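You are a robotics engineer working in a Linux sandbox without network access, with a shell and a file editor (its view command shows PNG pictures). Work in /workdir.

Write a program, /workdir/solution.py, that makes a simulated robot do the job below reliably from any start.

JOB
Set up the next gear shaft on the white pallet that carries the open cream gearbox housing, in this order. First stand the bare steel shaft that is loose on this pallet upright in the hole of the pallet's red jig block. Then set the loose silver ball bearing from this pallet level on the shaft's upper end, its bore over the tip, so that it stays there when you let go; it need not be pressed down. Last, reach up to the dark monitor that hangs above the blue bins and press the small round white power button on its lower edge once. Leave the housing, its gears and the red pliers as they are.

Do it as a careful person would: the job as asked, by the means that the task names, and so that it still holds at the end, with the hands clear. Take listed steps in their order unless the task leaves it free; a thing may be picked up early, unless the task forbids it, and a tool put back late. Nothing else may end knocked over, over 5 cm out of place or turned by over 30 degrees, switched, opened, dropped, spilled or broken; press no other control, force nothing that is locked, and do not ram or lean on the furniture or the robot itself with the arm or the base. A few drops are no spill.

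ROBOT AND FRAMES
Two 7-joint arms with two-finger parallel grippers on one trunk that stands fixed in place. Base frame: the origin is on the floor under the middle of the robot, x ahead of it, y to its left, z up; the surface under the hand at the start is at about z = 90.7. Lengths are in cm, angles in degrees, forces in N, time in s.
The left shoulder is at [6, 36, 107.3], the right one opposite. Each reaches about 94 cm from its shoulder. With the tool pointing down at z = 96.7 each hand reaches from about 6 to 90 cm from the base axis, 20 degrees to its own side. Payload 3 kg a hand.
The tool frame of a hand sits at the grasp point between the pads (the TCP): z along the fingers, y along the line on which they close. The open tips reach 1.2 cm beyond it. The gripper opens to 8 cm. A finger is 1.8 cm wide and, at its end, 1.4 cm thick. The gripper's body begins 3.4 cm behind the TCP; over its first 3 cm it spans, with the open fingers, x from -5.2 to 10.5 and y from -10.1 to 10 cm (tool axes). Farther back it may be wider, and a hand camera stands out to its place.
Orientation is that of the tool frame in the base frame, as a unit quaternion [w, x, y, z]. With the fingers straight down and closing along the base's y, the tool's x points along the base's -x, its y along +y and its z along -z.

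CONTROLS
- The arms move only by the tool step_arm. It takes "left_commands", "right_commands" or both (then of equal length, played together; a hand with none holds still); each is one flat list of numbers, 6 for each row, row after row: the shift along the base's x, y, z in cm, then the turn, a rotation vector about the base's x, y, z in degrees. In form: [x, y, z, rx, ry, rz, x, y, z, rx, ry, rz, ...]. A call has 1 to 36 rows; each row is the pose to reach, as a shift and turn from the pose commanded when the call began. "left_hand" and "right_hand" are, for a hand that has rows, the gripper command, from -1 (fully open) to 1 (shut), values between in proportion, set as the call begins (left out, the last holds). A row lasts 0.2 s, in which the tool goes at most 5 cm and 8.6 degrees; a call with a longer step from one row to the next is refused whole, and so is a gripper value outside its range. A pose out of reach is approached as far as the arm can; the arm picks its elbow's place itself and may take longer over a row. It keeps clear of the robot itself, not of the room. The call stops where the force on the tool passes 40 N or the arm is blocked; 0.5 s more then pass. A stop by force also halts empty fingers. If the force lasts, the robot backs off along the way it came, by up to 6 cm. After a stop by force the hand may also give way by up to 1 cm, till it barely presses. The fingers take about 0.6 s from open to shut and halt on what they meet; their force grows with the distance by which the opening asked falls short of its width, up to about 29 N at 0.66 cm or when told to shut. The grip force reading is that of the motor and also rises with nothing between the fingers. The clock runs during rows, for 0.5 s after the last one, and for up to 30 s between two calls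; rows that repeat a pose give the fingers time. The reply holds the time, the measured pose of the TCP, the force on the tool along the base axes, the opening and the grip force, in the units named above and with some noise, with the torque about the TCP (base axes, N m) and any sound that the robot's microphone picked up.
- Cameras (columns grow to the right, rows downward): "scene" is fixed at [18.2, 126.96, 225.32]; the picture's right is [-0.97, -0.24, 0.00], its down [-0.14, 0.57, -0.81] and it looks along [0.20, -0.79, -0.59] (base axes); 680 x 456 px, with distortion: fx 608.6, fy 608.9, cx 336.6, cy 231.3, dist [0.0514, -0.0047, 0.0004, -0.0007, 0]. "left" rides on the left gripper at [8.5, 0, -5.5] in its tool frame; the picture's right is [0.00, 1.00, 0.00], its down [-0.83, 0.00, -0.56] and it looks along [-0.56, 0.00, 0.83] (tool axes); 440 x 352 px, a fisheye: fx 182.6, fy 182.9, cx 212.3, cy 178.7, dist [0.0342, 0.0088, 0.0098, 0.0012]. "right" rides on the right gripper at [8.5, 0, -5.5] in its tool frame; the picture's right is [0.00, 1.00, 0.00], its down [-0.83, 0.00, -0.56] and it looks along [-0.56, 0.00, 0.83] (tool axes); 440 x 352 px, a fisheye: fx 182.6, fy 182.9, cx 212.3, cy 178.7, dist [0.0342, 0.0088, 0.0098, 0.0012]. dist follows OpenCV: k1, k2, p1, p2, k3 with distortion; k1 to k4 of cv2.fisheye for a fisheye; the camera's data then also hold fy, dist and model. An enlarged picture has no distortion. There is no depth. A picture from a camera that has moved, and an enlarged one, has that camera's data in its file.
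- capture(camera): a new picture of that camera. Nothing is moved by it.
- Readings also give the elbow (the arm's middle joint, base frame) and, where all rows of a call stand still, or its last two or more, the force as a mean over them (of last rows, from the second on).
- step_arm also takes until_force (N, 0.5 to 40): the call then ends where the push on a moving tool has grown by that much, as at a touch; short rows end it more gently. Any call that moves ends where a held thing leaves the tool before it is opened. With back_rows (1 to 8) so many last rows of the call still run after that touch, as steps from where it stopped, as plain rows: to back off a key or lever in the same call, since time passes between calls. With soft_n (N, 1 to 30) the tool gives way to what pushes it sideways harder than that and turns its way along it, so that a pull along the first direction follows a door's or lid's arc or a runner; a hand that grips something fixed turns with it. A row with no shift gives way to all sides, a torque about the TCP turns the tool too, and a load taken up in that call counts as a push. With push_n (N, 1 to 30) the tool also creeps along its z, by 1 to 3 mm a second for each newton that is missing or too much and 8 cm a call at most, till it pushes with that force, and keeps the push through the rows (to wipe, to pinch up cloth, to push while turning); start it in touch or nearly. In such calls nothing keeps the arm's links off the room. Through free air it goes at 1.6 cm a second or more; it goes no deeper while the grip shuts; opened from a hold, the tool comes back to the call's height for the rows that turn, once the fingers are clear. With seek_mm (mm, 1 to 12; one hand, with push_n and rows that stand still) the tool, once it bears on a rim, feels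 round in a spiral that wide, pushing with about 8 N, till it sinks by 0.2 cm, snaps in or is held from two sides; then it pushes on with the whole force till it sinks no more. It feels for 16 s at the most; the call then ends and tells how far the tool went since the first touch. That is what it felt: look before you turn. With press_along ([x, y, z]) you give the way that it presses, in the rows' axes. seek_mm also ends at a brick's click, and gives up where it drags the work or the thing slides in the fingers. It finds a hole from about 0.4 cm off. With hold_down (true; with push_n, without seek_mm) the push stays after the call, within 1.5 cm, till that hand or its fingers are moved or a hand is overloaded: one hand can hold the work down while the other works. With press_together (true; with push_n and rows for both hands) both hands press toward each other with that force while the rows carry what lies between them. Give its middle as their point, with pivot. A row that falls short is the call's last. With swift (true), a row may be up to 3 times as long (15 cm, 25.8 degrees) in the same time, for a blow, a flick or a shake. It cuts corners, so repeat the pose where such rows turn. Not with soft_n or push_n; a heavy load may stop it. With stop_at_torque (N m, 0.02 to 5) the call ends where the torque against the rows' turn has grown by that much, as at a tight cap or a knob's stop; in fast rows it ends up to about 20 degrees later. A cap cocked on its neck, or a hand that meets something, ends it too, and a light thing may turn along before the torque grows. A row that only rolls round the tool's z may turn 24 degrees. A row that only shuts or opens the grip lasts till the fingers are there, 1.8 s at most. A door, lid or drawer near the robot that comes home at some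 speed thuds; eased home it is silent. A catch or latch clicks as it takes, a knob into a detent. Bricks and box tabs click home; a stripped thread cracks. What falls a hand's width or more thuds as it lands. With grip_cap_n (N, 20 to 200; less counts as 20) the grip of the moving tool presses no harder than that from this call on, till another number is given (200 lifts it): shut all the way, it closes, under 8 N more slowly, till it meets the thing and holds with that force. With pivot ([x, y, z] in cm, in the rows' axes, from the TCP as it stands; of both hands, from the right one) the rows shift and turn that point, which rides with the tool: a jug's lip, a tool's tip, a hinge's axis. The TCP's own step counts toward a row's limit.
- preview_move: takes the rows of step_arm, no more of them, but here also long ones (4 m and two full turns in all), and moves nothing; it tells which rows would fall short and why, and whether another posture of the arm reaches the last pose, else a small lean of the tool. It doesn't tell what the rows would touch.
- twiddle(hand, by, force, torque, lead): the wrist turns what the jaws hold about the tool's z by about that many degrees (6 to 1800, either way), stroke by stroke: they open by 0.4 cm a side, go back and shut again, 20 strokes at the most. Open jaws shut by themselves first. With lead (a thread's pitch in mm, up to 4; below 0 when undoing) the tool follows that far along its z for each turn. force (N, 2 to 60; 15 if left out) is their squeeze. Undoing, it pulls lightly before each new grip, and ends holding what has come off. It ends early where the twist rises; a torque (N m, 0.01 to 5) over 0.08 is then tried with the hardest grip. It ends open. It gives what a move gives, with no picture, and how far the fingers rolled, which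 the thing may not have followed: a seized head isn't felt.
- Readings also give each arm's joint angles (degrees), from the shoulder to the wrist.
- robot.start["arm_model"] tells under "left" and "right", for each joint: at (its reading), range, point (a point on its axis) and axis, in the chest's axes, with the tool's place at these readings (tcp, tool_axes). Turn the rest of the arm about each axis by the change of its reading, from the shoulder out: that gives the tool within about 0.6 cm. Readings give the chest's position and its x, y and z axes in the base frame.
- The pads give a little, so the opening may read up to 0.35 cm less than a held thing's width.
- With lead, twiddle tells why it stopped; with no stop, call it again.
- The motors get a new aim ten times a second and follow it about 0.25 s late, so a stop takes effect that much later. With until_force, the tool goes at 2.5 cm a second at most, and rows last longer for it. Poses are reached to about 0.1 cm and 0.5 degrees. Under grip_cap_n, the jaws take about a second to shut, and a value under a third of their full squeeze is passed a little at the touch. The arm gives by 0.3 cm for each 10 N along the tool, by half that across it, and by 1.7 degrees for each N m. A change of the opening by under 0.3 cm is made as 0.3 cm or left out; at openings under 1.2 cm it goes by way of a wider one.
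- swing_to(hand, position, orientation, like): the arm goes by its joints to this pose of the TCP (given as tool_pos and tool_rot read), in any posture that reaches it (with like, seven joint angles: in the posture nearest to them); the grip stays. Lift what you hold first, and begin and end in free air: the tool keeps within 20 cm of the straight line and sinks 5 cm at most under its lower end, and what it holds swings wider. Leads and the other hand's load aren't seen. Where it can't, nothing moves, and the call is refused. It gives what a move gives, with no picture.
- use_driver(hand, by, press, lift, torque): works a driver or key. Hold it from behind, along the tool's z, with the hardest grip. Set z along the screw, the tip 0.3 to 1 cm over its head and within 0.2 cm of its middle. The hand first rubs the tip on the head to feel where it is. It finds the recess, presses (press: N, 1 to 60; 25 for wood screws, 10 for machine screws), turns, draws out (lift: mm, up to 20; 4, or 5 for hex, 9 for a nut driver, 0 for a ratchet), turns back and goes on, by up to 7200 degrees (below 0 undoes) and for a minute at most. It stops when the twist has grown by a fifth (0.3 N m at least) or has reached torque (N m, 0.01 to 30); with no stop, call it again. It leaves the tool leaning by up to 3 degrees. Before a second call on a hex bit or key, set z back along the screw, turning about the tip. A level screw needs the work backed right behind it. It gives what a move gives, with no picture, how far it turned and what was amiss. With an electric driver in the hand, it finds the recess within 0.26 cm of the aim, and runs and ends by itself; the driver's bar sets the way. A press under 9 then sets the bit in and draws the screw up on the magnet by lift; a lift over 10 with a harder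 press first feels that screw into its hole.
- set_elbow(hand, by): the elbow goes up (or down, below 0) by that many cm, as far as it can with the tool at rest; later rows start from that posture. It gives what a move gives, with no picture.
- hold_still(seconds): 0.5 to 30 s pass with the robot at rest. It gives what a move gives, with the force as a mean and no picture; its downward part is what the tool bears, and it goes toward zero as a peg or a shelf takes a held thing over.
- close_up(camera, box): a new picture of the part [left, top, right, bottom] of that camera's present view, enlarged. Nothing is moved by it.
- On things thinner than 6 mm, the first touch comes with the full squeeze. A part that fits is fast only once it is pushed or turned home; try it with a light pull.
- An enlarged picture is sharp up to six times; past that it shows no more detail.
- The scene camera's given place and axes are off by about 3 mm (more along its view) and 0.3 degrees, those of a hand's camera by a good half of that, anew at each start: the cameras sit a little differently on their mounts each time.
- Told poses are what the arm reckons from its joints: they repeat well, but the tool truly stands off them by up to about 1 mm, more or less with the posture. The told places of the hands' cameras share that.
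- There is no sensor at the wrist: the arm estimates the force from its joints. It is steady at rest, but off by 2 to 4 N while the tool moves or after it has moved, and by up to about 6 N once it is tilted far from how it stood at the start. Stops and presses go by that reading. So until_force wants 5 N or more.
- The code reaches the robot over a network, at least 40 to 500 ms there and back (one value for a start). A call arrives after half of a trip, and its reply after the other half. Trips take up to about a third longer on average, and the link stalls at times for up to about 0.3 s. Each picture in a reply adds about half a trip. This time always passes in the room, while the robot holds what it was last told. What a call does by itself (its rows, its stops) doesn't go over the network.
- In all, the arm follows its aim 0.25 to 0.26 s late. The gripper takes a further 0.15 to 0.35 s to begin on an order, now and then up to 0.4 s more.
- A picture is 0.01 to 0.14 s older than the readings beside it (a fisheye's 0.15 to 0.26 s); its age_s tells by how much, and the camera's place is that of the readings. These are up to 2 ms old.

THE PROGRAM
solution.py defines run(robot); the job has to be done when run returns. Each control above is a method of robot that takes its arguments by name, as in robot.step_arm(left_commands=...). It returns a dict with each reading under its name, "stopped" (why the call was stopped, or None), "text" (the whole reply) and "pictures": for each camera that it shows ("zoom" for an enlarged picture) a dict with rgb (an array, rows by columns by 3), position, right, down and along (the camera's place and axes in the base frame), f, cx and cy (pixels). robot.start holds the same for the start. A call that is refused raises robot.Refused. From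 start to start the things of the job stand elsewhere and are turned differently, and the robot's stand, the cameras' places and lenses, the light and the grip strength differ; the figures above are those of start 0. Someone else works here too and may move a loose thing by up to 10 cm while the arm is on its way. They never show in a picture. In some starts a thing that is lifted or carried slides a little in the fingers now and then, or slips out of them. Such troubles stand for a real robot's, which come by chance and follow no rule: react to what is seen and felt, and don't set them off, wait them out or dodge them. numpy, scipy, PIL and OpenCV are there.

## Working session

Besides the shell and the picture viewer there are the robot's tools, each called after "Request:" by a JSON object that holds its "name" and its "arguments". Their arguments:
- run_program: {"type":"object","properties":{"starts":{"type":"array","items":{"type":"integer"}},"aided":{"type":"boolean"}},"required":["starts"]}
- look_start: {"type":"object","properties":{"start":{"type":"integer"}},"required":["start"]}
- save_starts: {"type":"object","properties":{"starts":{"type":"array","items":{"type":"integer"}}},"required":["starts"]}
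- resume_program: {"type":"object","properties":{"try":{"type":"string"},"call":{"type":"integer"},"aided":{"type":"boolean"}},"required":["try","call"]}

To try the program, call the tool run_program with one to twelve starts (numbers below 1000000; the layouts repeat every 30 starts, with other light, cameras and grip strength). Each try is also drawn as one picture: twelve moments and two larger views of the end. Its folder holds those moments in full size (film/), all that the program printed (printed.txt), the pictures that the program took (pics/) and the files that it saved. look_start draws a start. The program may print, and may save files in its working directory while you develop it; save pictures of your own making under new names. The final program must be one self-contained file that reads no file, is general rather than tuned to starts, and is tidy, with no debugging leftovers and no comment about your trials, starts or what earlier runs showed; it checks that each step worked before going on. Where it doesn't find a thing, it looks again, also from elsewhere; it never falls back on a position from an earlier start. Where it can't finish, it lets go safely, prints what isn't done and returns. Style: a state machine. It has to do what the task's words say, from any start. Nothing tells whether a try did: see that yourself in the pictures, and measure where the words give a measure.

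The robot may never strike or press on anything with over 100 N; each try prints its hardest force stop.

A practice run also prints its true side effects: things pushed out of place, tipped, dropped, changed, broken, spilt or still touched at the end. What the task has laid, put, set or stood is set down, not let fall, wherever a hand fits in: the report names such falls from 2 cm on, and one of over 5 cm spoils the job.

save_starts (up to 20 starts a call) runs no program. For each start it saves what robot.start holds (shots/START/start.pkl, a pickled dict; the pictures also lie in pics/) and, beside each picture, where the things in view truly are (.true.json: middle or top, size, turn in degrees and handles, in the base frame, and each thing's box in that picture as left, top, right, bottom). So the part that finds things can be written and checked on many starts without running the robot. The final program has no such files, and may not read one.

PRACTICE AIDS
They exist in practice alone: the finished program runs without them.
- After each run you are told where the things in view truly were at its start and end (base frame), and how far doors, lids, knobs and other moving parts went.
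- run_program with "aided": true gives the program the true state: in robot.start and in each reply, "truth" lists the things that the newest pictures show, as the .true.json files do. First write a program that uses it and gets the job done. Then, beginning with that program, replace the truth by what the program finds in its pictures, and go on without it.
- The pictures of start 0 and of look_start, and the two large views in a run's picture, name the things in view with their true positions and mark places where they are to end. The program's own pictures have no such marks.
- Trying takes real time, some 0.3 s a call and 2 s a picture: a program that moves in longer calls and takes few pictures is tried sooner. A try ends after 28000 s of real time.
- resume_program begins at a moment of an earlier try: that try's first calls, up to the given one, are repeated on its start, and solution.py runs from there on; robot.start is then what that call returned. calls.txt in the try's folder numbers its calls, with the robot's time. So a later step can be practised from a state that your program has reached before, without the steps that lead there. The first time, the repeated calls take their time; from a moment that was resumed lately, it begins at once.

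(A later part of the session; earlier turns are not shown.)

View /workdir/view/a.png

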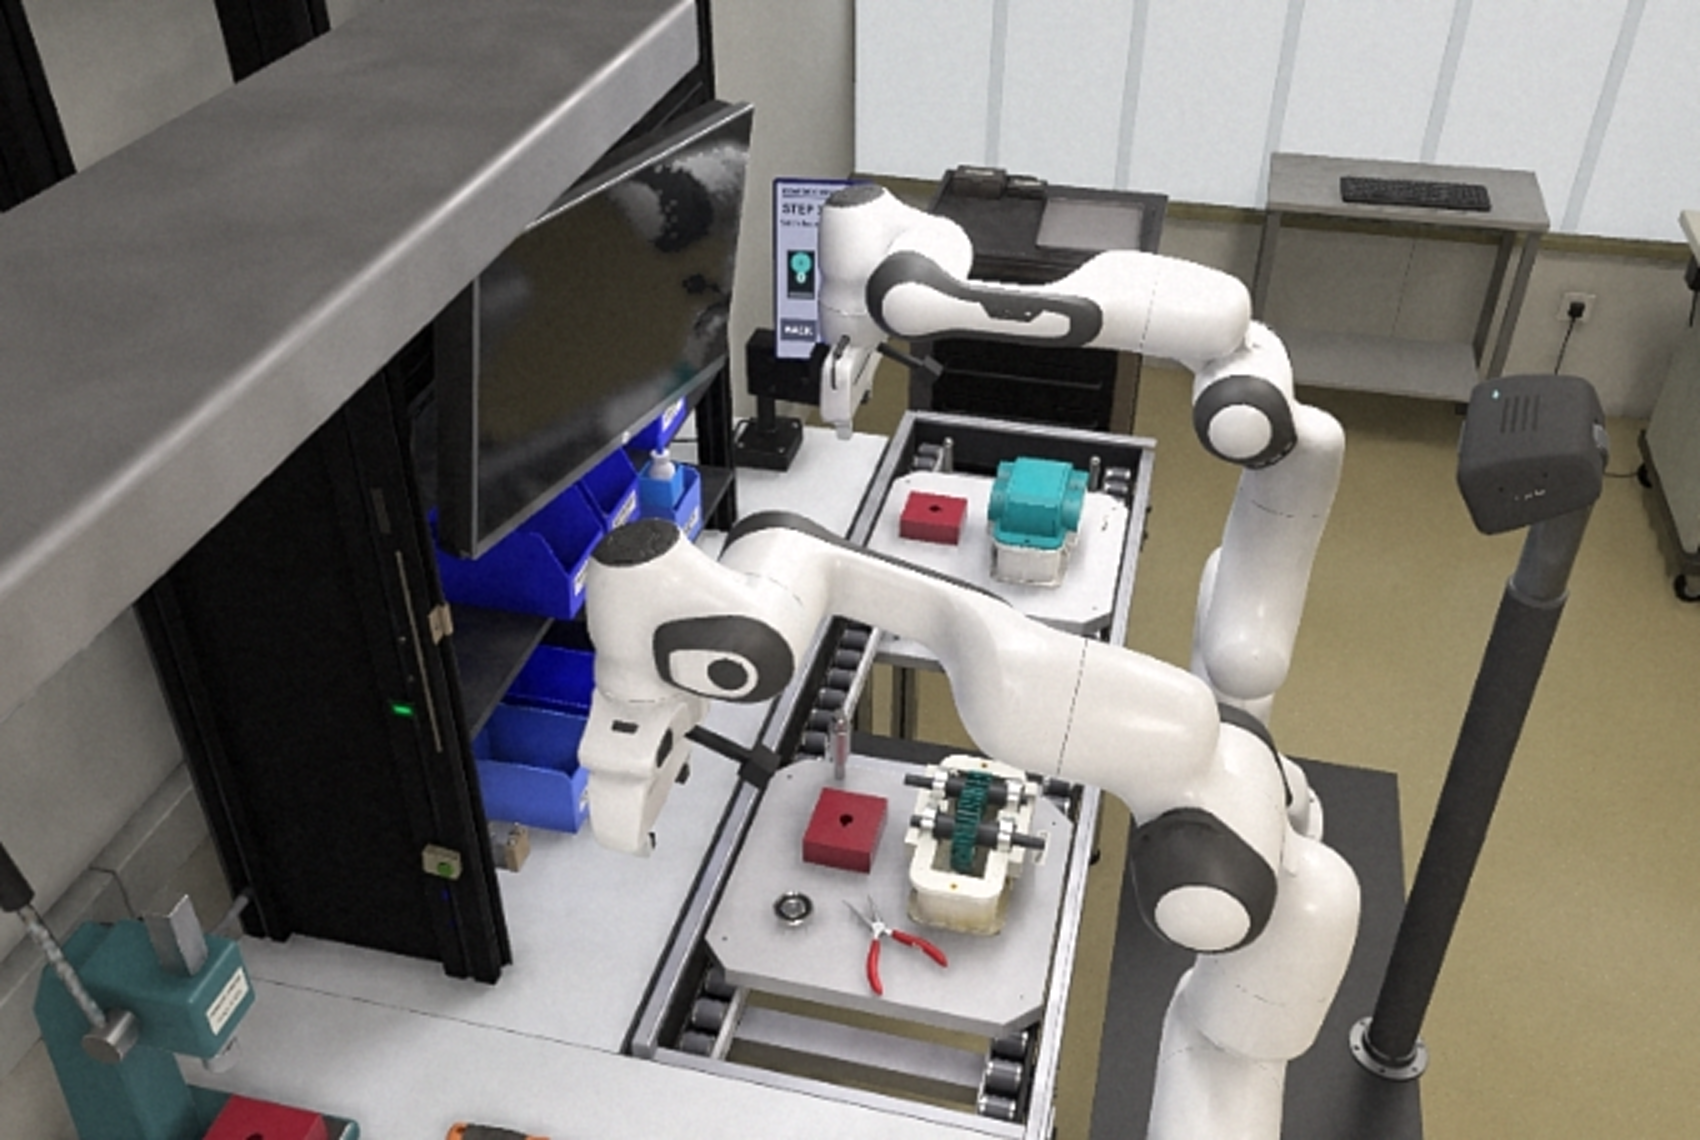

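```bash
cd /workdir; python3 -c "
import pickle,json
seen={}
for s in range(30):
    T={}
    for c in ['scene','left','right']:
        for t in json.load(open(f'shots/{s}/pics/000_{c}.true.json'))['things']:
            T[t['name']]=t
            if t['name'] not in seen: seen[t['name']]=(s,t)
            if t['name']=='monitor power button' and (c=='scene' or 'box' in t): print(s,c,t)
for k,v in seen.items(): print(v)
"
python3 -c "
import cv2, numpy as np
for k in range(3):
    ims=[cv2.imread(f'shots/{s}/pics/000_scene.png') for s in range(k*10+1,k*10+10)]
    cv2.imwrite(f'view/scenes{k}.png',np.vstack([np.hstack(ims[i*3:i*3+3]) for i in range(3)]))
"
```

```text
10 scene {'name': 'monitor power button', 'centre': [72.0, -7.7, 146.6], 'handles': [[71.8, -7.7, 146.6]], 'moves': 'slides', 'axis': [0.97, -0.21, 0.15], 'now': -0.0, 'shut_open': [0.0, 0.2], 'box': [429, 140, 433, 146]}
23 scene {'name': 'monitor power button', 'centre': [77.0, -2.7, 146.6], 'handles': [[76.8, -2.7, 146.6]], 'moves': 'slides', 'axis': [0.97, -0.21, 0.15], 'now': -0.0, 'shut_open': [0.0, 0.2], 'box': [206, 185, 210, 193]}
28 scene {'name': 'monitor power button', 'centre': [77.0, -2.7, 146.6], 'handles': [[76.8, -2.7, 146.6]], 'moves': 'slides', 'axis': [0.97, -0.21, 0.15], 'now': -0.0, 'shut_open': [0.0, 0.2], 'box': [434, 158, 439, 164]}
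(0, {'name': 'steel shaft', 'centre': [52.9, -10.8, 97.4], 'size': [2.9, 2.9, 10.8], 'yaw': -112.0, 'tilt': 0, 'foot_top_z': [92.0, 102.8], 'box': [331, 283, 341, 313]})
(0, {'name': "near jig's hole", 'top': [49.5, -0.2, 92.8], 'size': [1.6, 1.6], 'yaw': 89.0})
(0, {'name': 'ball bearing', 'centre': [52.5, 12.6, 92.7], 'size': [4.7, 4.7, 1.4], 'yaw': -175.0, 'tilt': 0, 'foot_top_z': [92.0, 93.4], 'box': [309, 357, 325, 372]})
(0, {'name': "mouth of the shaft's upper journal", 'top': [52.9, -10.8, 101.9], 'size': [4.7, 4.7], 'yaw': -112.0})
(0, {'name': 'oil bottle cap', 'centre': [78.2, -22.2, 130.2], 'size': [2.1, 2.1, 3.6], 'yaw': -180.0, 'tilt': 0, 'foot_top_z': [128.4, 132.0], 'box': [260, 174, 268, 186]})
(0, {'name': 'oil bottle', 'centre': [78.2, -22.2, 126.3], 'size': [3.2, 3.2, 5.7], 'yaw': -180.0, 'tilt': 0, 'foot_top_z': [123.5, 129.2], 'box': [259, 185, 270, 192]})
(0, {'name': 'green acknowledge button', 'centre': [83.4, 31.4, 111.1], 'handles': [[83.4, 31.6, 111.1]], 'moves': 'slides', 'axis': [0.0, -1.0, 0.0], 'now': -0.0, 'shut_open': [0.0, 0.3], 'box': [174, 345, 182, 351]})
(0, {'name': 'parts bin', 'centre': [89.4, -36.0, 129.4], 'size': [16.0, 10.2, 10.8], 'yaw': -180.0, 'tilt': 0, 'foot_top_z': [124.0, 134.8], 'box': [249, 158, 274, 180]})
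(0, {'name': 'thumb screw', 'centre': [56.5, 64.3, 100.8], 'size': [1.8, 1.8, 3.4], 'yaw': 180.0, 'tilt': 0, 'foot_top_z': [99.0, 102.5]})
(0, {'name': 'cross screwdriver', 'centre': [67.0, 48.0, 93.5], 'size': [20.4, 3.4, 3.1], 'yaw': -172.0, 'tilt': 0, 'foot_top_z': [92.0, 95.1], 'handles': [[72.6, 48.8, 93.5]], 'box': [178, 449, 248, 464]})
(0, {'name': 'press ram', 'centre': [92.5, 56.5, 121.4], 'moves': 'slides', 'axis': [0.0, 0.0, -1.0], 'now': -0.0, 'shut_open': [0.0, 6.1], 'box': [55, 355, 97, 429]})
(0, {'name': 'track roller', 'centre': [58.6, -34.2, 88.0], 'moves': 'turns', 'axis': [-1.0, 0.0, 0.0], 'pivot': [58.6, -34.2, 88.0], 'now': 0.0, 'shut_open': [0.0, 360.0], 'box': [331, 267, 342, 277]})
(1, {'name': 'washer', 'centre': [86.7, -13.0, 124.4], 'size': [2.4, 2.4, 0.3], 'yaw': -120.0, 'tilt': 0, 'foot_top_z': [124.3, 124.6], 'box': [194, 247, 204, 255]})
(1, {'name': 'gearbox cover', 'centre': [61.5, 64.1, 102.9], 'size': [13.4, 22.1, 6.2], 'yaw': 180.0, 'tilt': 0, 'foot_top_z': [99.8, 106.0]})
(1, {'name': '4 mm hex driver bit', 'centre': [84.4, 14.7, 108.2], 'size': [0.7, 0.6, 4.5], 'yaw': -180.0, 'tilt': 0, 'foot_top_z': [106.0, 110.5], 'box': [205, 397, 210, 403]})
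(1, {'name': 'input shaft', 'centre': [39.9, -14.3, 99.8], 'handles': [[47.3, -14.3, 99.8]], 'moves': 'turns', 'axis': [-1.0, 0.0, 0.0], 'pivot': [39.5, -14.3, 99.8], 'now': -0.0, 'shut_open': [0.0, 360.0]})
(1, {'name': 'small gear assembly', 'centre': [39.5, -14.3, 99.8], 'size': [10.2, 4.7, 4.7], 'yaw': -180.0, 'tilt': 0, 'foot_top_z': [97.4, 102.1]})
(1, {'name': '5 mm hex driver bit', 'centre': [84.4, 13.1, 108.2], 'size': [0.7, 0.6, 4.5], 'yaw': -180.0, 'tilt': 0, 'foot_top_z': [106.0, 110.5], 'box': [206, 388, 211, 396]})
(2, {'name': 'circlip', 'centre': [92.9, -39.2, 124.4], 'size': [2.4, 2.7, 0.1], 'yaw': 170.0, 'tilt': 0, 'foot_top_z': [124.3, 124.4], 'box': [564, 250, 577, 260]})
(2, {'name': 'nut', 'centre': [89.8, -17.5, 124.7], 'size': [1.9, 1.6, 0.8], 'yaw': 142.0, 'tilt': 0, 'foot_top_z': [124.3, 125.1], 'box': [470, 212, 479, 220]})
(7, {'name': 'pliers handle', 'centre': [51.9, 17.0, 92.6], 'moves': 'turns', 'axis': [0.0, 0.0, -1.0], 'pivot': [52.6, 12.7, 92.6], 'now': 30.0, 'shut_open': [0.0, 38.0], 'box': [348, 354, 397, 388]})
(10, {'name': 'monitor power button', 'centre': [72.0, -7.7, 146.6], 'handles': [[71.8, -7.7, 146.6]], 'moves': 'slides', 'axis': [0.97, -0.21, 0.15], 'now': -0.0, 'shut_open': [0.0, 0.2], 'box': [429, 140, 433, 146]})
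(12, {'name': 'finished output shaft', 'centre': [61.4, 60.5, 99.8], 'handles': [[53.7, 60.5, 99.8]], 'moves': 'turns', 'axis': [-1.0, 0.0, 0.0], 'pivot': [61.5, 60.5, 99.8], 'now': 0.0, 'shut_open': [0.0, 360.0]})
(12, {'name': 'gearbox housing', 'centre': [61.5, 59.1, 95.9], 'size': [13.4, 22.1, 7.8], 'yaw': 180.0, 'tilt': 0, 'foot_top_z': [92.0, 99.8]})
(12, {'name': 'large gear assembly', 'centre': [39.5, -12.7, 99.8], 'size': [10.2, 4.7, 4.7], 'yaw': -180.0, 'tilt': 0, 'foot_top_z': [97.4, 102.1], 'box': [380, 287, 426, 314]})
(13, {'name': 'finished input shaft', 'centre': [66.9, 58.9, 99.8], 'handles': [[74.3, 58.9, 99.8]], 'moves': 'turns', 'axis': [-1.0, 0.0, 0.0], 'pivot': [66.5, 58.9, 99.8], 'now': -0.0, 'shut_open': [0.0, 360.0]})
(13, {'name': 'output shaft', 'centre': [44.4, -7.7, 99.8], 'handles': [[36.7, -7.7, 99.8]], 'moves': 'turns', 'axis': [-1.0, 0.0, 0.0], 'pivot': [44.5, -7.7, 99.8], 'now': 0.0, 'shut_open': [0.0, 360.0], 'box': [351, 279, 402, 314]})
(29, {'name': 'shaft jig', 'centre': [53.5, -12.4, 93.8], 'size': [9.3, 8.2, 3.7], 'yaw': 5.0, 'tilt': 0, 'foot_top_z': [92.0, 95.7], 'box': [312, 284, 353, 323]})
```

View /workdir/view/scenes0.png

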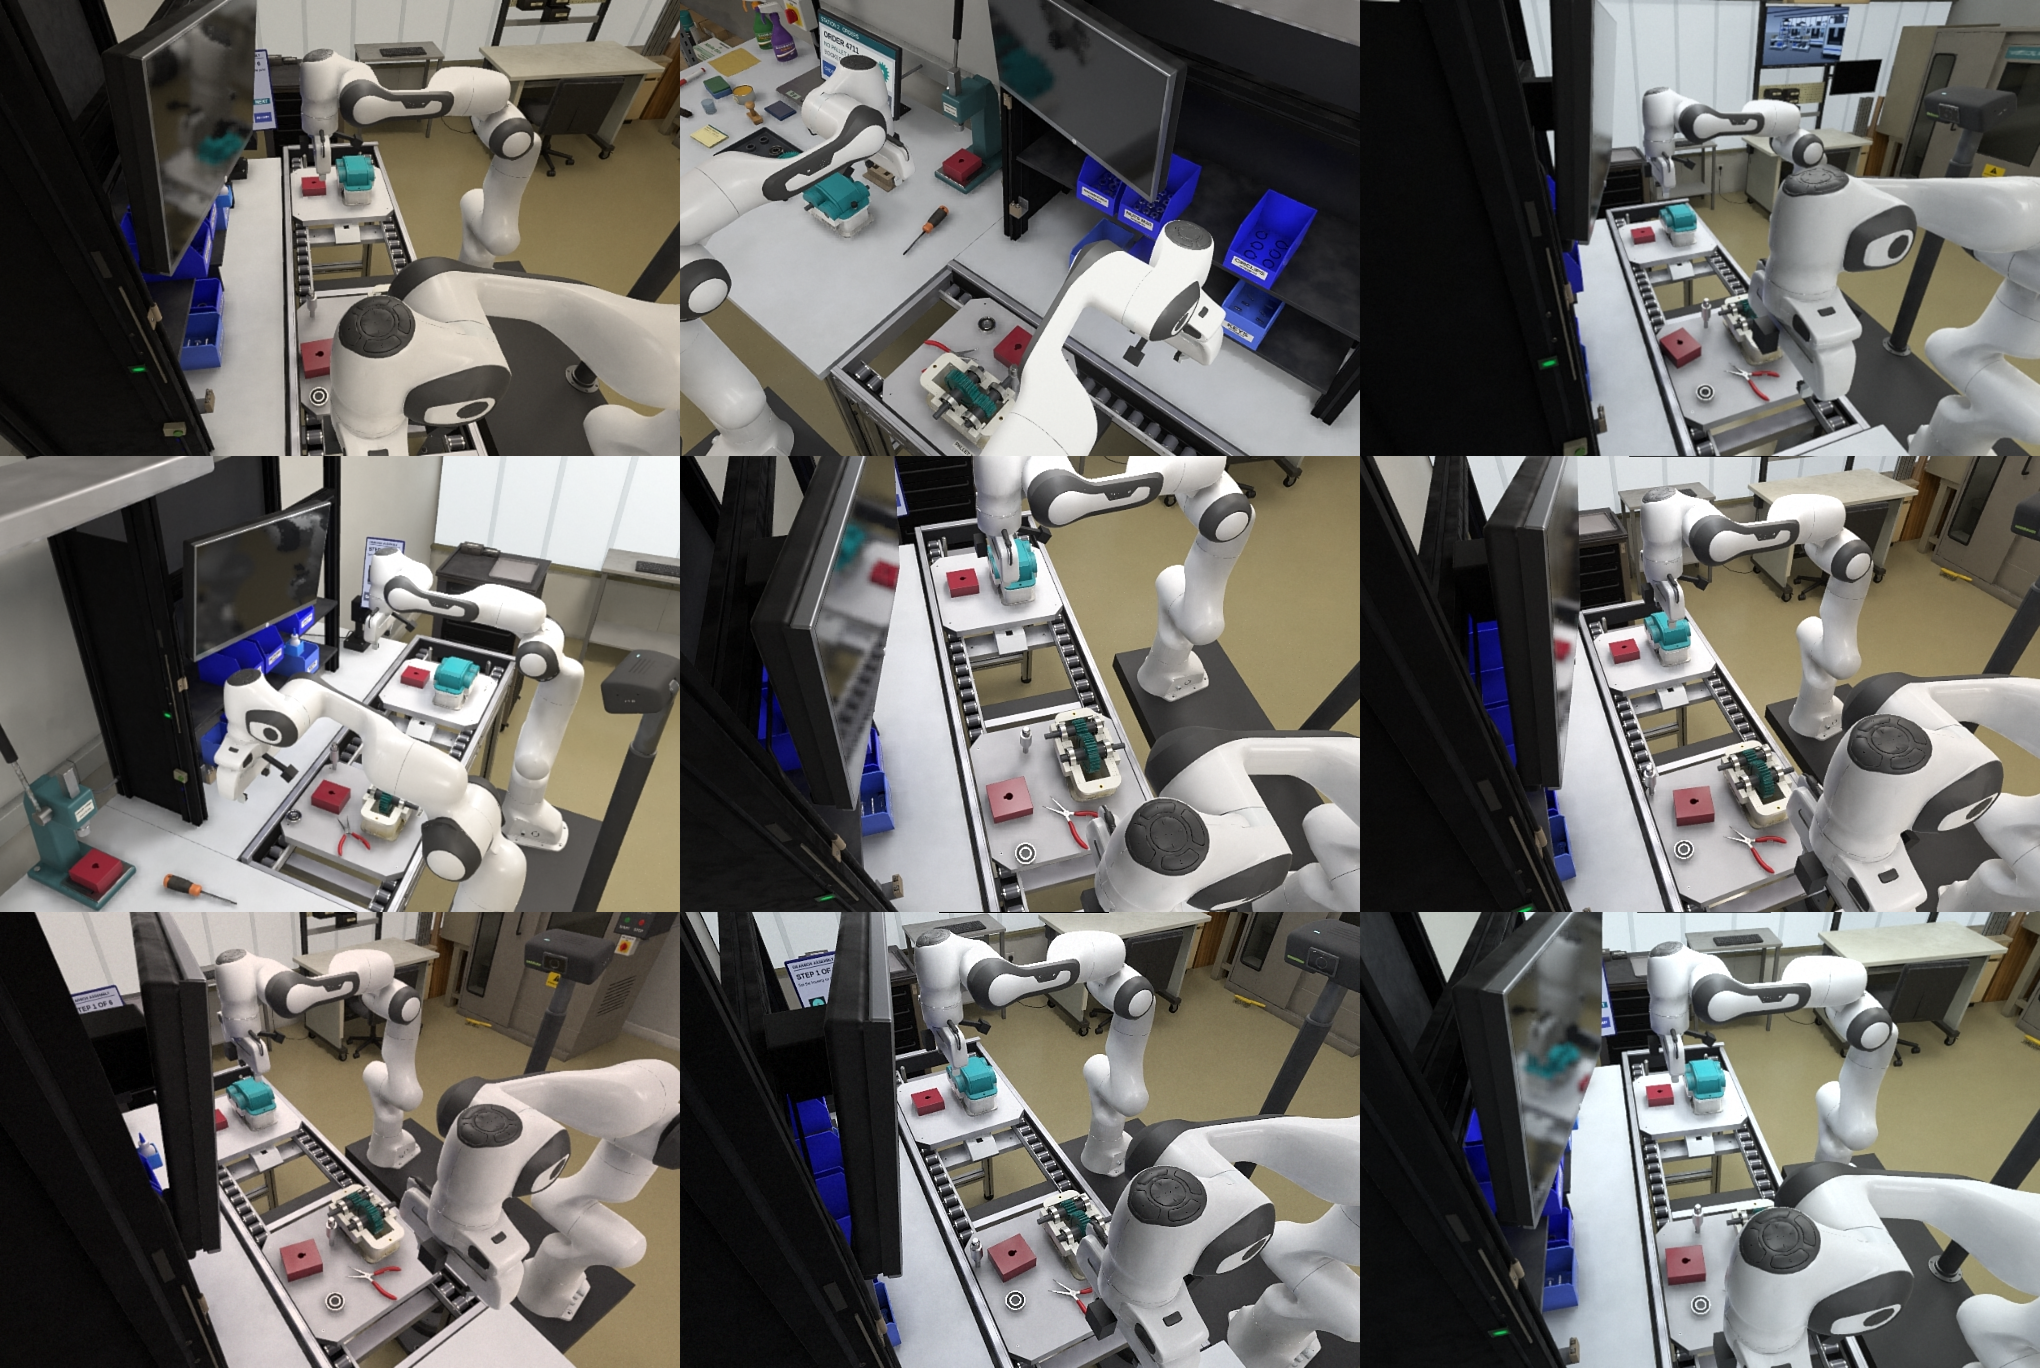

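```bash
cd /workdir; python3 -c "
import cv2, numpy as np
ims=[]
for s in [0,7,10,19,29,6]:
    ims.append(np.hstack([cv2.imread(f'shots/{s}/pics/000_right.png'),cv2.imread(f'shots/{s}/pics/000_left.png')]))
cv2.imwrite('view/hands.png',np.vstack([np.hstack(ims[i*2:i*2+2]) for i in range(3)]))
"
cat > solution.py <<'EOF'
import numpy as np, json
from scipy.spatial.transform import Rotation as Rot

def quat_R(q): return Rot.from_quat([q[1],q[2],q[3],q[0]]).as_matrix()

def run(robot):
    st = robot.start
    T = {t['name']: t for t in st['truth']} if isinstance(st['truth'], list) else st['truth']
    print(type(st['truth']), list(T))
    cur = dict(st)
    def move(hand, p, R=None, **kw):
        nonlocal cur
        p0 = np.array(cur[hand+'_tool_pos']); R0 = quat_R(cur[hand+'_tool_rot'])
        if R is None: R = R0
        d = np.array(p)-p0; rv = Rot.from_matrix(R@R0.T).as_rotvec(degrees=True)
        n = int(max(1, np.ceil(np.linalg.norm(d)/4), np.ceil(np.linalg.norm(rv)/7)))
        rows = []
        for i in range(1, n+1): rows += list(d*i/n)+list(rv*i/n)
        r = robot.step_arm(**{hand+'_commands': [float(x) for x in rows]}, **kw)
        print(r['text']); print(list(r.keys()), list(r['pictures']))
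        cur = r
        return r
    sh = np.array(T['steel shaft']['centre']); ho = np.array(T["near jig's hole"]['top']); br = np.array(T['ball bearing']['centre'])
    move('left', [ho[0]-2, ho[1], 120])
    r = robot.capture(camera='left'); print(r['text'])
    def zoom(cam, P, half):
        pic = r['pictures'][cam]
        v = np.array(P)-pic['position']; x, y, z = v@pic['right'], v@pic['down'], v@pic['along']
        th = np.arctan2(np.hypot(x, y), z); u = pic['cx']+pic['f']*th*x/np.hypot(x, y); w = pic['cy']+pic['f']*th*y/np.hypot(x, y)
        z = robot.close_up(camera=cam, box=[int(u-half), int(w-half), int(u+half), int(w+half)])
        print(z['text'], {k: (v if k != 'rgb' else v.shape) for k, v in z['pictures']['zoom'].items()})
    zoom('left', sh, 40); zoom('left', ho, 40); zoom('left', br, 30); zoom('left', ho, 110)
    move('left', [sh[0], sh[1], 108])
    r = robot.capture(camera='left')
    zoom('left', sh, 60)
    move('left', [ho[0], ho[1], 108])
    move('left', [ho[0], ho[1], 101])
    r = robot.capture(camera='left')
    zoom('left', ho+[0,0,3], 40)
    move('left', [br[0], br[1], 101])
    r = robot.capture(camera='left')
    zoom('left', br, 40)
    move('left', [50, 15, 125])
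    R = Rot.from_euler('y', -50, degrees=True).as_matrix()@np.diag([-1.,1,-1])
    move('left', [50, 10, 135], R)
    R = Rot.from_euler('y', -90, degrees=True).as_matrix()@np.diag([-1.,1,-1])
    move('left', [55, 0, 146], R)
    r = robot.capture(camera='left')
    print([t for t in r['truth'] if 'monitor' in t['name']])
    zoom('left', [72,-2.7,146.6], 40)
    robot.capture(camera='scene')
EOF
```

```text
(no output)
```

View /workdir/view/hands.png

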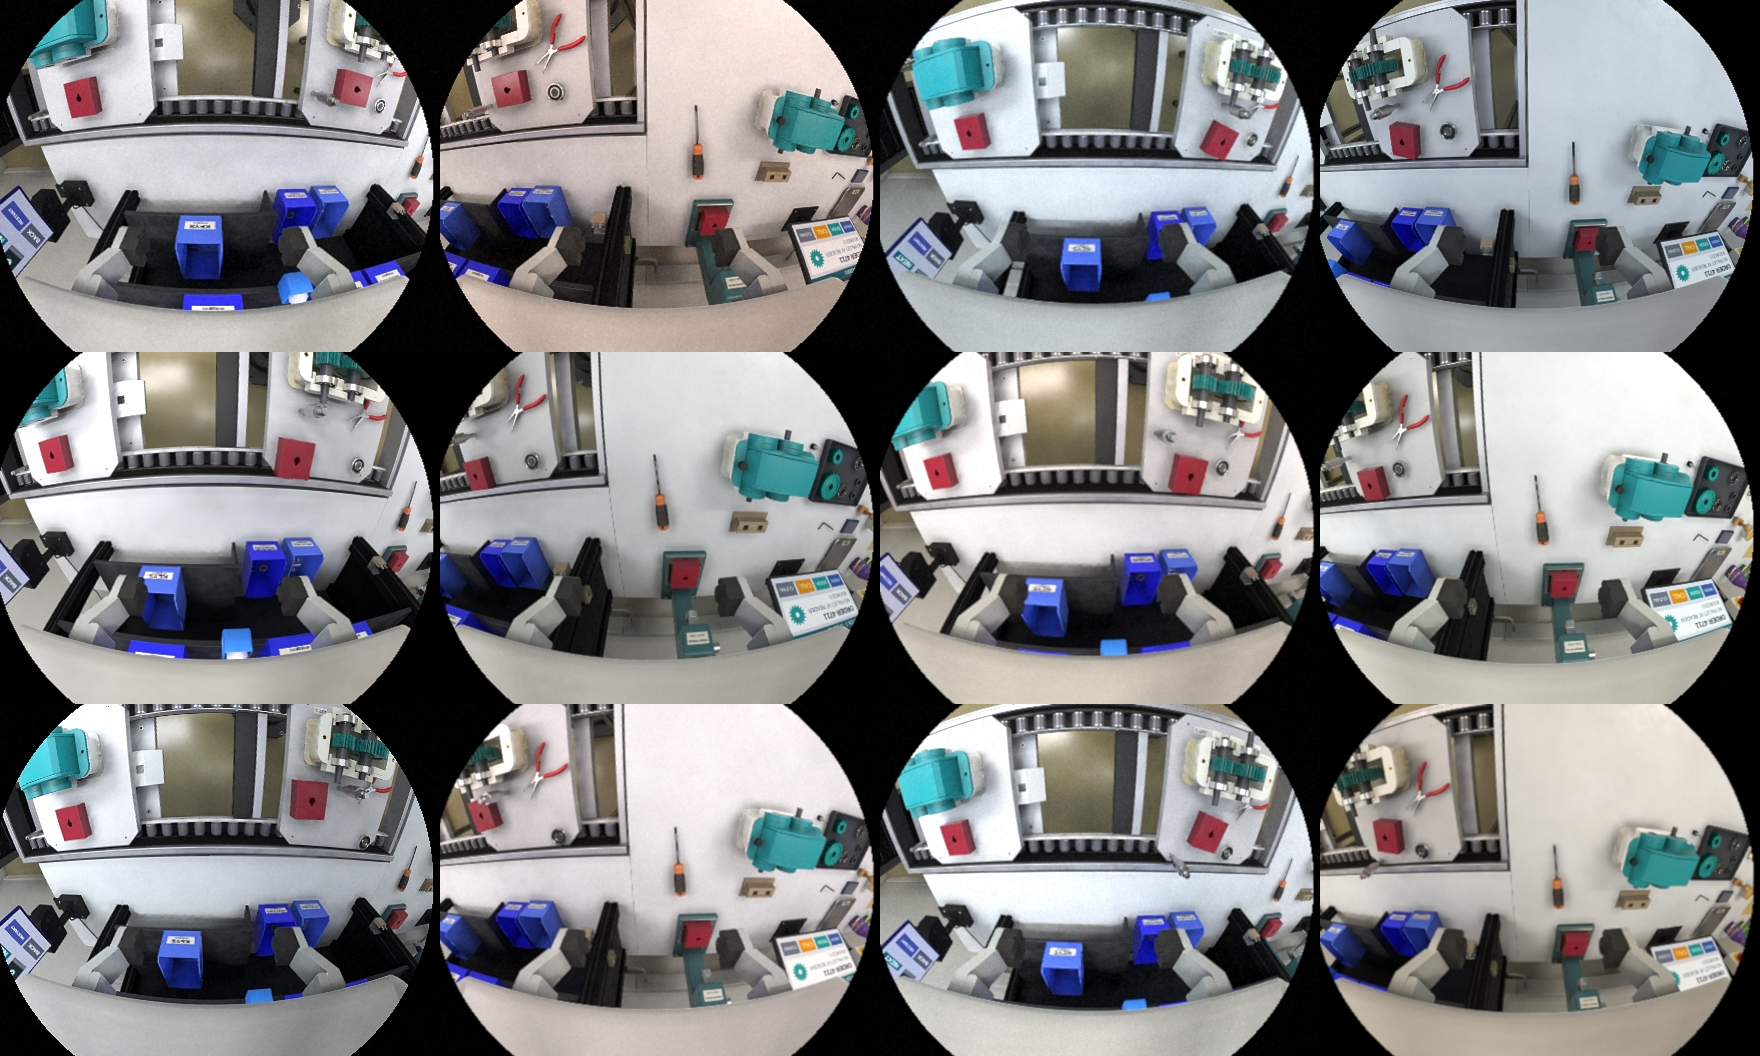

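Request:
{"name": "run_program", "arguments": {"starts": [0], "aided": true}}

```text
start 0: the program ran to its end; ended at 18 s after 22 calls; force stops 0; side effects: none; picture: runs/003_start0/film.png
truly, at the start (base frame, cm): steel shaft middle [52.9, -10.8, 97.4], turned -112.0 degrees; near jig's hole top [49.5, -0.2, 92.8], turned 89.0 degrees; ball bearing middle [52.5, 12.6, 92.7], turned -175.0 degrees; mouth of the shaft's upper journal top [52.9, -10.8, 101.9], turned -112.0 degrees; oil bottle cap middle [78.2, -22.2, 130.2], turned -180.0 degrees; oil bottle middle [78.2, -22.2, 126.3], turned -180.0 degrees; green acknowledge button middle [83.4, 31.4, 111.1], slid to -0.0 (shut 0.0, open 0.3); parts bin middle [89.4, -36.0, 129.4], turned -180.0 degrees; parts bin middle [86.9, -11.5, 129.4], turned 180.0 degrees; parts bin middle [89.4, -39.0, 108.9], turned -180.0 degrees; thumb screw middle [56.5, 64.3, 100.8], turned 180.0 degrees; cross screwdriver middle [67.0, 48.0, 93.5], turned -172.0 degrees; press ram middle [92.5, 56.5, 121.4], slid to -0.0 (shut 0.0, open 6.1); track roller middle [58.6, -34.2, 88.0], turned to 0.0 degrees (shut 0.0, open 360.0); track roller middle [58.6, -38.7, 88.0], turned to 0.0 degrees (shut 0.0, open 360.0); track roller middle [58.6, -29.6, 88.0], turned to 0.0 degrees (shut 0.0, open 360.0)
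truly, at the end (base frame, cm): steel shaft middle [52.9, -10.8, 97.4], turned -112.0 degrees; near jig's hole top [49.5, -0.2, 92.8], turned 89.0 degrees; ball bearing middle [52.5, 12.6, 92.7], turned -175.0 degrees; mouth of the shaft's upper journal top [52.9, -10.8, 101.9], turned -112.0 degrees; monitor power button middle [72.0, 2.3, 146.6], slid to -0.0 (shut 0.0, open 0.2); oil bottle cap middle [78.2, -22.2, 130.2], turned -180.0 degrees; oil bottle middle [78.2, -22.2, 126.3], turned -180.0 degrees; parts bin middle [89.4, -36.0, 129.4], turned -180.0 degrees; parts bin middle [86.9, 0.0, 129.4], turned -180.0 degrees; parts bin middle [86.9, -11.5, 129.4], turned 180.0 degrees; parts bin middle [89.4, -39.0, 108.9], turned -180.0 degrees; track roller middle [58.6, -34.2, 88.0], turned to 0.0 degrees (shut 0.0, open 360.0); track roller middle [58.6, -38.7, 88.0], turned to 0.0 degrees (shut 0.0, open 360.0); track roller middle [58.6, -29.6, 88.0], turned to 0.0 degrees (shut 0.0, open 360.0); track roller middle [58.6, -43.3, 88.0], turned to 0.0 degrees (shut 0.0, open 360.0); track roller middle [58.6, -25.1, 88.0], turned to 0.0 degrees (shut 0.0, open 360.0)
truly, parts that move: green acknowledge button slides from 0 (shut) to 3 (open) mm: -0 at the start, -0 to -0 on the way, -0 at the end; press ram slides from 0 (shut) to 61 (open) mm: -0 at the start, -0 to -0 on the way, -0 at the end; track roller turns from 0 (shut) to 360 (open) degrees: 0 at the start, 0 to 0 on the way, 0 at the end; track roller turns from 0 (shut) to 360 (open) degrees: 0 at the start, 0 to 0 on the way, 0 at the end; track roller turns from 0 (shut) to 360 (open) degrees: 0 at the start, 0 to 0 on the way, 0 at the end; input shaft turns from 0 (shut) to 360 (open) degrees: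 -0 at the start, -0 to -0 on the way, -0 at the end; output shaft turns from 0 (shut) to 360 (open) degrees: 0 at the start, 0 to 0 on the way, 0 at the end; pliers handle turns from 0 (shut) to 38 (open) degrees: 30 at the start, 30 to 30 on the way, 30 at the end
ce: [1.7, -1.2, 0.6]
right_moment: [0.03, 0.19, 0.02]
right_opening: 7.99
right_gripper_force: 0.1
right_joint angles: [3.8, -5.7, -3.5, 90.4, -0.4, 95.4, 0.3]
right_elbow: [11.1, -36.19, 139.61]
left joints allow a turn about the tool's z of: [270.0, -130.0]
chest position: [0.01, 0.0, 107.31]
chest axes: [[1.0, 0.0, -0.0001], [0.0, 1.0, -0.0001], [0.0001, 0.0001, 1.0]]
['stopped', 'text', 'clock', 'left_tool_pos', 'left_tool_rot', 'left_contact_force', 'left_moment', 'left_opening', 'left_gripper_force', 'left_joint angles', 'left_elbow', 'right_tool_pos', 'right_tool_rot', 'right_contact_force', 'right_moment', 'right_opening', 'right_gripper_force', 'right_joint angles', 'right_elbow', "left joints allow a turn about the tool's z of", 'chest position', 'chest axes', 'truth', 'pictures'] []
clock: 17.7
left_tool_pos: [55.02, -0.04, 145.98]
left_tool_rot: [0.706, -0.002, 0.708, 0.0]
left_contact_force: [1.4, -1.3, 0.4]
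left_moment: [-0.18, 0.14, 0.13]
left_opening: 7.99
left_gripper_force: 0.1
left_joint angles: [-37.3, -36.1, 55.7, 109.5, -50.6, 14.4, 79.6]
left_elbow: [-1.7, 21.6, 135.6]
right_tool_pos: [57.3, -35.94, 130.62]
right_tool_rot: [0.0, 0.0, 1.0, 0.0]
right_contact_force: [2.0, -1.1, -0.3]
right_moment: [-0.01, 0.25, 0.01]
right_opening: 7.99
right_gripper_force: 0.0
right_joint angles: [3.8, -5.8, -3.5, 90.4, -0.4, 95.3, 0.3]
right_elbow: [10.99, -36.2, 139.61]
left joints allow a turn about the tool's z of: [300.0, -120.0]
chest position: [0.0, 0.01, 107.31]
chest axes: [[1.0, 0.0, 0.0], [0.0, 1.0, -0.0002], [0.0, 0.0002, 1.0]]
['stopped', 'text', 'clock', 'left_tool_pos', 'left_tool_rot', 'left_contact_force', 'left_moment', 'left_opening', 'left_gripper_force', 'left_joint angles', 'left_elbow', 'right_tool_pos', 'right_tool_rot', 'right_contact_force', 'right_moment', 'right_opening', 'right_gripper_force', 'right_joint angles', 'right_elbow', "left joints allow a turn about the tool's z of", 'chest position', 'chest axes', 'truth', 'pictures'] []
[{'name': 'monitor power button', 'centre': [72.0, 2.3, 146.6], 'handles': [[71.8, 2.3, 146.6]], 'moves': 'slides', 'axis': [0.97, -0.21, 0.15], 'now': -0.0, 'shut_open': [0.0, 0.2]}]
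5.03 times; it has an f, cx and cy of its own {'position': array([ 4.9520e+01, -8.0000e-02,  1.3754e+02]), 'right': array([-0.0021,  1.    , -0.0025]), 'down': array([-0.5612,  0.001 ,  0.8277]), 'along': array([0.8277, 0.0031, 0.5612]), 'f': 918.2, 'cx': 333.5, 'cy': 433.2, 'age_s': 0.226, 'rgb': (440, 440, 3)}
```

```bash
cd /workdir; ls runs/003_start0 runs/003_start0/*; cat runs/003_start0/calls.txt; grep -v -E "^(left_|right_|chest|\[.stopped|clock|left joints)" runs/003_start0/printed.txt | cut -c1-400
```

```text
runs/003_start0/calls.txt
runs/003_start0/film.png
runs/003_start0/printed.txt
runs/003_start0/solution.py

runs/003_start0:
calls.txt
film
film.png
pics
printed.txt
solution.py

runs/003_start0/film:
00_0s.png
01_0s.png
02_5s.png
03_5s.png
04_11s.png
05_11s.png
06_18s.png
07_18s.png
08_18s.png
09_18s.png
10_18s.png
11_18s.png

runs/003_start0/pics:
000_left.json
000_left.png
000_right.json
000_right.png
000_scene.json
000_scene.png
002_left.json
002_left.png
003_zoom.json
003_zoom.png
004_zoom.json
004_zoom.png
005_zoom.json
005_zoom.png
006_zoom.json
006_zoom.png
009_left.json
009_left.png
010_zoom.json
010_zoom.png
013_left.json
013_left.png
014_zoom.json
014_zoom.png
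017_left.json
017_left.png
018_zoom.json
018_zoom.png
023_left.json
023_left.png
024_zoom.json
024_zoom.png
025_scene.json
025_scene.png
1 2.6 s step_arm
2 2.7 s capture
3 2.9 s close_up
4 3.1 s close_up
5 3.3 s close_up
6 3.5 s close_up
7 5.2 s step_arm
8 5.4 s capture
9 5.5 s close_up
10 7.6 s step_arm
11 9.4 s step_arm
12 9.5 s capture
13 9.7 s close_up
14 11.2 s step_arm
15 11.3 s capture
16 11.5 s close_up
17 13.6 s step_arm
18 15.8 s step_arm
19 17.7 s step_arm
20 17.8 s capture
21 18.0 s close_up
22 18.2 s capture
<class 'list'> ['steel shaft', "near jig's hole", 'ball bearing', "mouth of the shaft's upper journal", 'oil bottle cap', 'oil bottle', 'green acknowledge button', 'parts bin', 'thumb screw', 'cross screwdriver', 'press ram', 'track roller']
taken
4.66 times; it has an f, cx and cy of its own {'position': array([ 38.96,  -0.19, 125.55]), 'right': array([-9.e-04,  1.e+00, -7.e-04]), 'down': array([0.8266, 0.0012, 0.5628]), 'along': array([ 5.628e-01, -1.000e-04, -8.266e-01]), 'f': 850.1, 'cx': 534.9, 'cy': 353.2, 'age_s': 0.235, 'rgb': (440, 440, 3)}
4.93 times; it has an f, cx and cy of its own {'position': array([ 39.01,  -0.21, 125.53]), 'right': array([-8.e-04,  1.e+00, -7.e-04]), 'down': array([0.8269, 0.0011, 0.5624]), 'along': array([ 5.624e-01, -2.000e-04, -8.269e-01]), 'f': 900.8, 'cx': 221.6, 'cy': 502.4, 'age_s': 0.245, 'rgb': (440, 440, 3)}
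6.11 times; it has an f, cx and cy of its own {'position': array([ 39.01,  -0.21, 125.53]), 'right': array([-7.e-04,  1.e+00, -8.e-04]), 'down': array([0.8269, 0.001 , 0.5624]), 'along': array([ 5.624e-01, -3.000e-04, -8.269e-01]), 'f': 1115.4, 'cx': -201.7, 'cy': 470.9, 'age_s': 0.245, 'rgb': (440, 440, 3)}
1.33 times; it has an f, cx and cy of its own {'position': array([ 39.  ,  -0.2 , 125.54]), 'right': array([-7.e-04,  1.e+00, -9.e-04]), 'down': array([0.8268, 0.001 , 0.5625]), 'along': array([ 5.625e-01, -3.000e-04, -8.268e-01]), 'f': 242.9, 'cx': 220.6, 'cy': 338.3, 'age_s': 0.254, 'rgb': (440, 440, 3)}
3.33 times; it has an f, cx and cy of its own {'position': array([ 44.56, -10.82, 113.51]), 'right': array([-2.e-04,  1.e+00, -8.e-04]), 'down': array([8.266e-01, 6.000e-04, 5.629e-01]), 'along': array([ 5.628e-01, -5.000e-04, -8.266e-01]), 'f': 607.6, 'cx': 221.1, 'cy': 302.7, 'age_s': 0.248, 'rgb': (440, 440, 3)}
5.28 times; it has an f, cx and cy of its own {'position': array([ 41.03,  -0.11, 106.61]), 'right': array([-0.001 ,  1.    , -0.0015]), 'down': array([0.8265, 0.0017, 0.5629]), 'along': array([ 5.629e-01, -6.000e-04, -8.265e-01]), 'f': 964.8, 'cx': 227.2, 'cy': 156.6, 'age_s': 0.248, 'rgb': (440, 440, 3)}
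5.30 times; it has an f, cx and cy of its own {'position': array([ 44.07,  12.62, 106.47]), 'right': array([-1.0e-04,  1.0e+00, -1.6e-03]), 'down': array([0.8264, 0.001 , 0.563 ]), 'along': array([ 0.563 , -0.0013, -0.8264]), 'f': 967.7, 'cx': 221.5, 'cy': 268.5, 'age_s': 0.246, 'rgb': (440, 440, 3)}
[{'name': 'monitor power button', 'centre': [72.0, 2.3, 146.6], 'handles': [[71.8, 2.3, 146.6]], 'moves': 'slides', 'axis': [0.97, -0.21, 0.15], 'now': -0.0, 'shut_open': [0.0, 0.2]}]
5.03 times; it has an f, cx and cy of its own {'position': array([ 4.9520e+01, -8.0000e-02,  1.3754e+02]), 'right': array([-0.0021,  1.    , -0.0025]), 'down': array([-0.5612,  0.001 ,  0.8277]), 'along': array([0.8277, 0.0031, 0.5612]), 'f': 918.2, 'cx': 333.5, 'cy': 433.2, 'age_s': 0.226, 'rgb': (440, 440, 3)}
```

View /workdir/runs/003_start0/film.png

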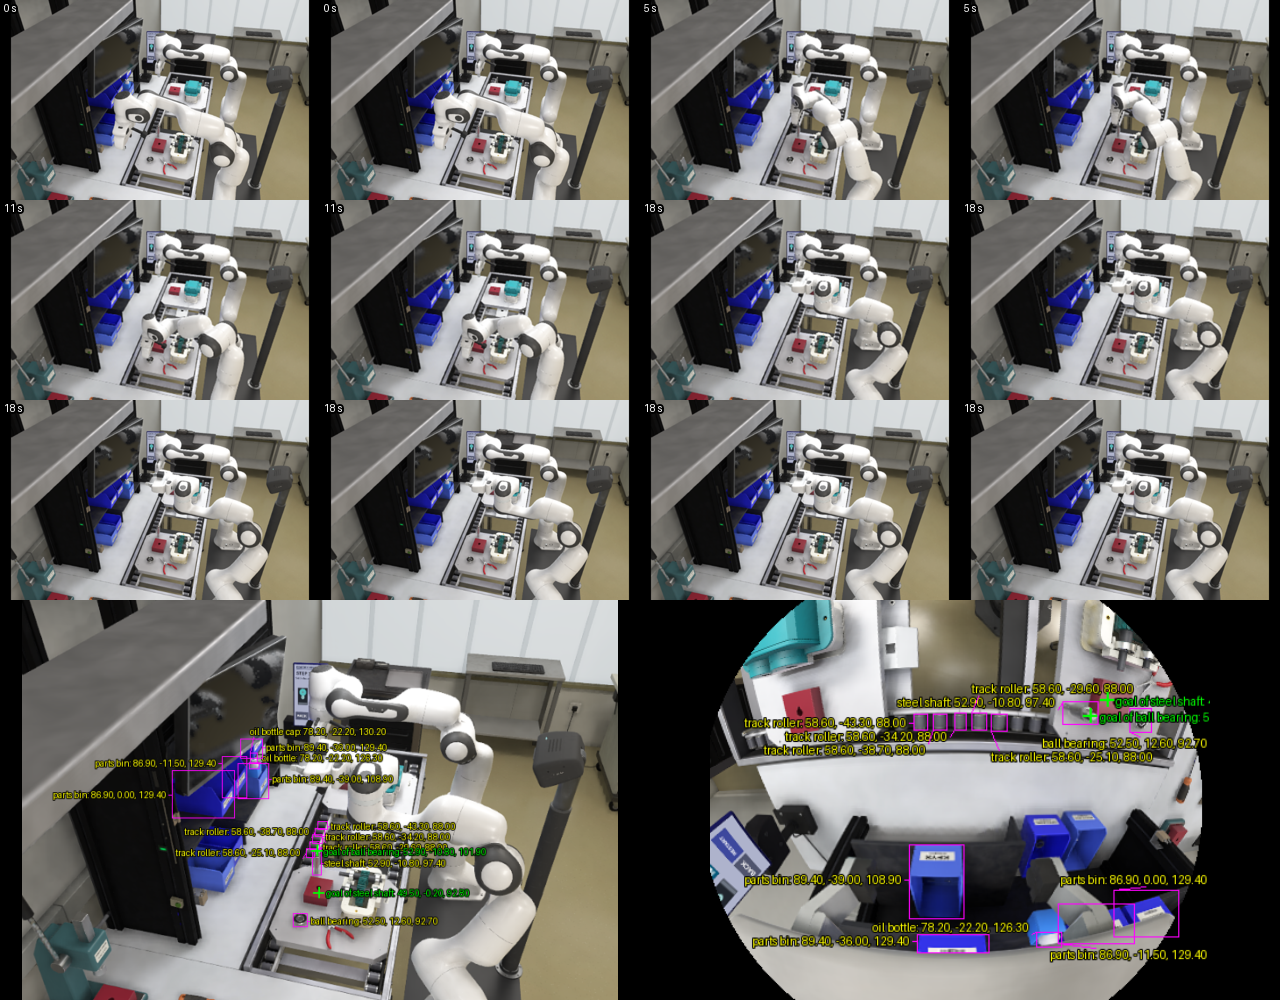

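```bash
cd /workdir; cat > mont.py <<'EOF'
import sys, cv2, numpy as np, os
def mont(files, out, cols=4, w=440, h=440):
    ims=[]
    for f in files:
        im=cv2.imread(f) if isinstance(f,str) else f
        s=min(w/im.shape[1],h/im.shape[0])
        im=cv2.resize(im,None,fx=s,fy=s,interpolation=cv2.INTER_AREA if s<1 else cv2.INTER_CUBIC)
        c=np.zeros((h,w,3),np.uint8); c[:im.shape[0],:im.shape[1]]=im[:h,:w]
        if isinstance(f,str): cv2.putText(c,os.path.basename(f)[:-4],(3,14),0,0.5,(0,255,255),1)
        ims.append(c)
    while len(ims)%cols: ims.append(np.zeros((h,w,3),np.uint8))
    cv2.imwrite(out,np.vstack([np.hstack(ims[i:i+cols]) for i in range(0,len(ims),cols)]))
if __name__=='__main__':
    mont(sys.argv[4:],sys.argv[1],int(sys.argv[2]),int(sys.argv[3]),int(sys.argv[3]))
EOF
python3 mont.py view/a.png 4 440 $(ls runs/003_start0/pics/*.png | grep -v -E "000_|scene")
```

```text
(no output)
```

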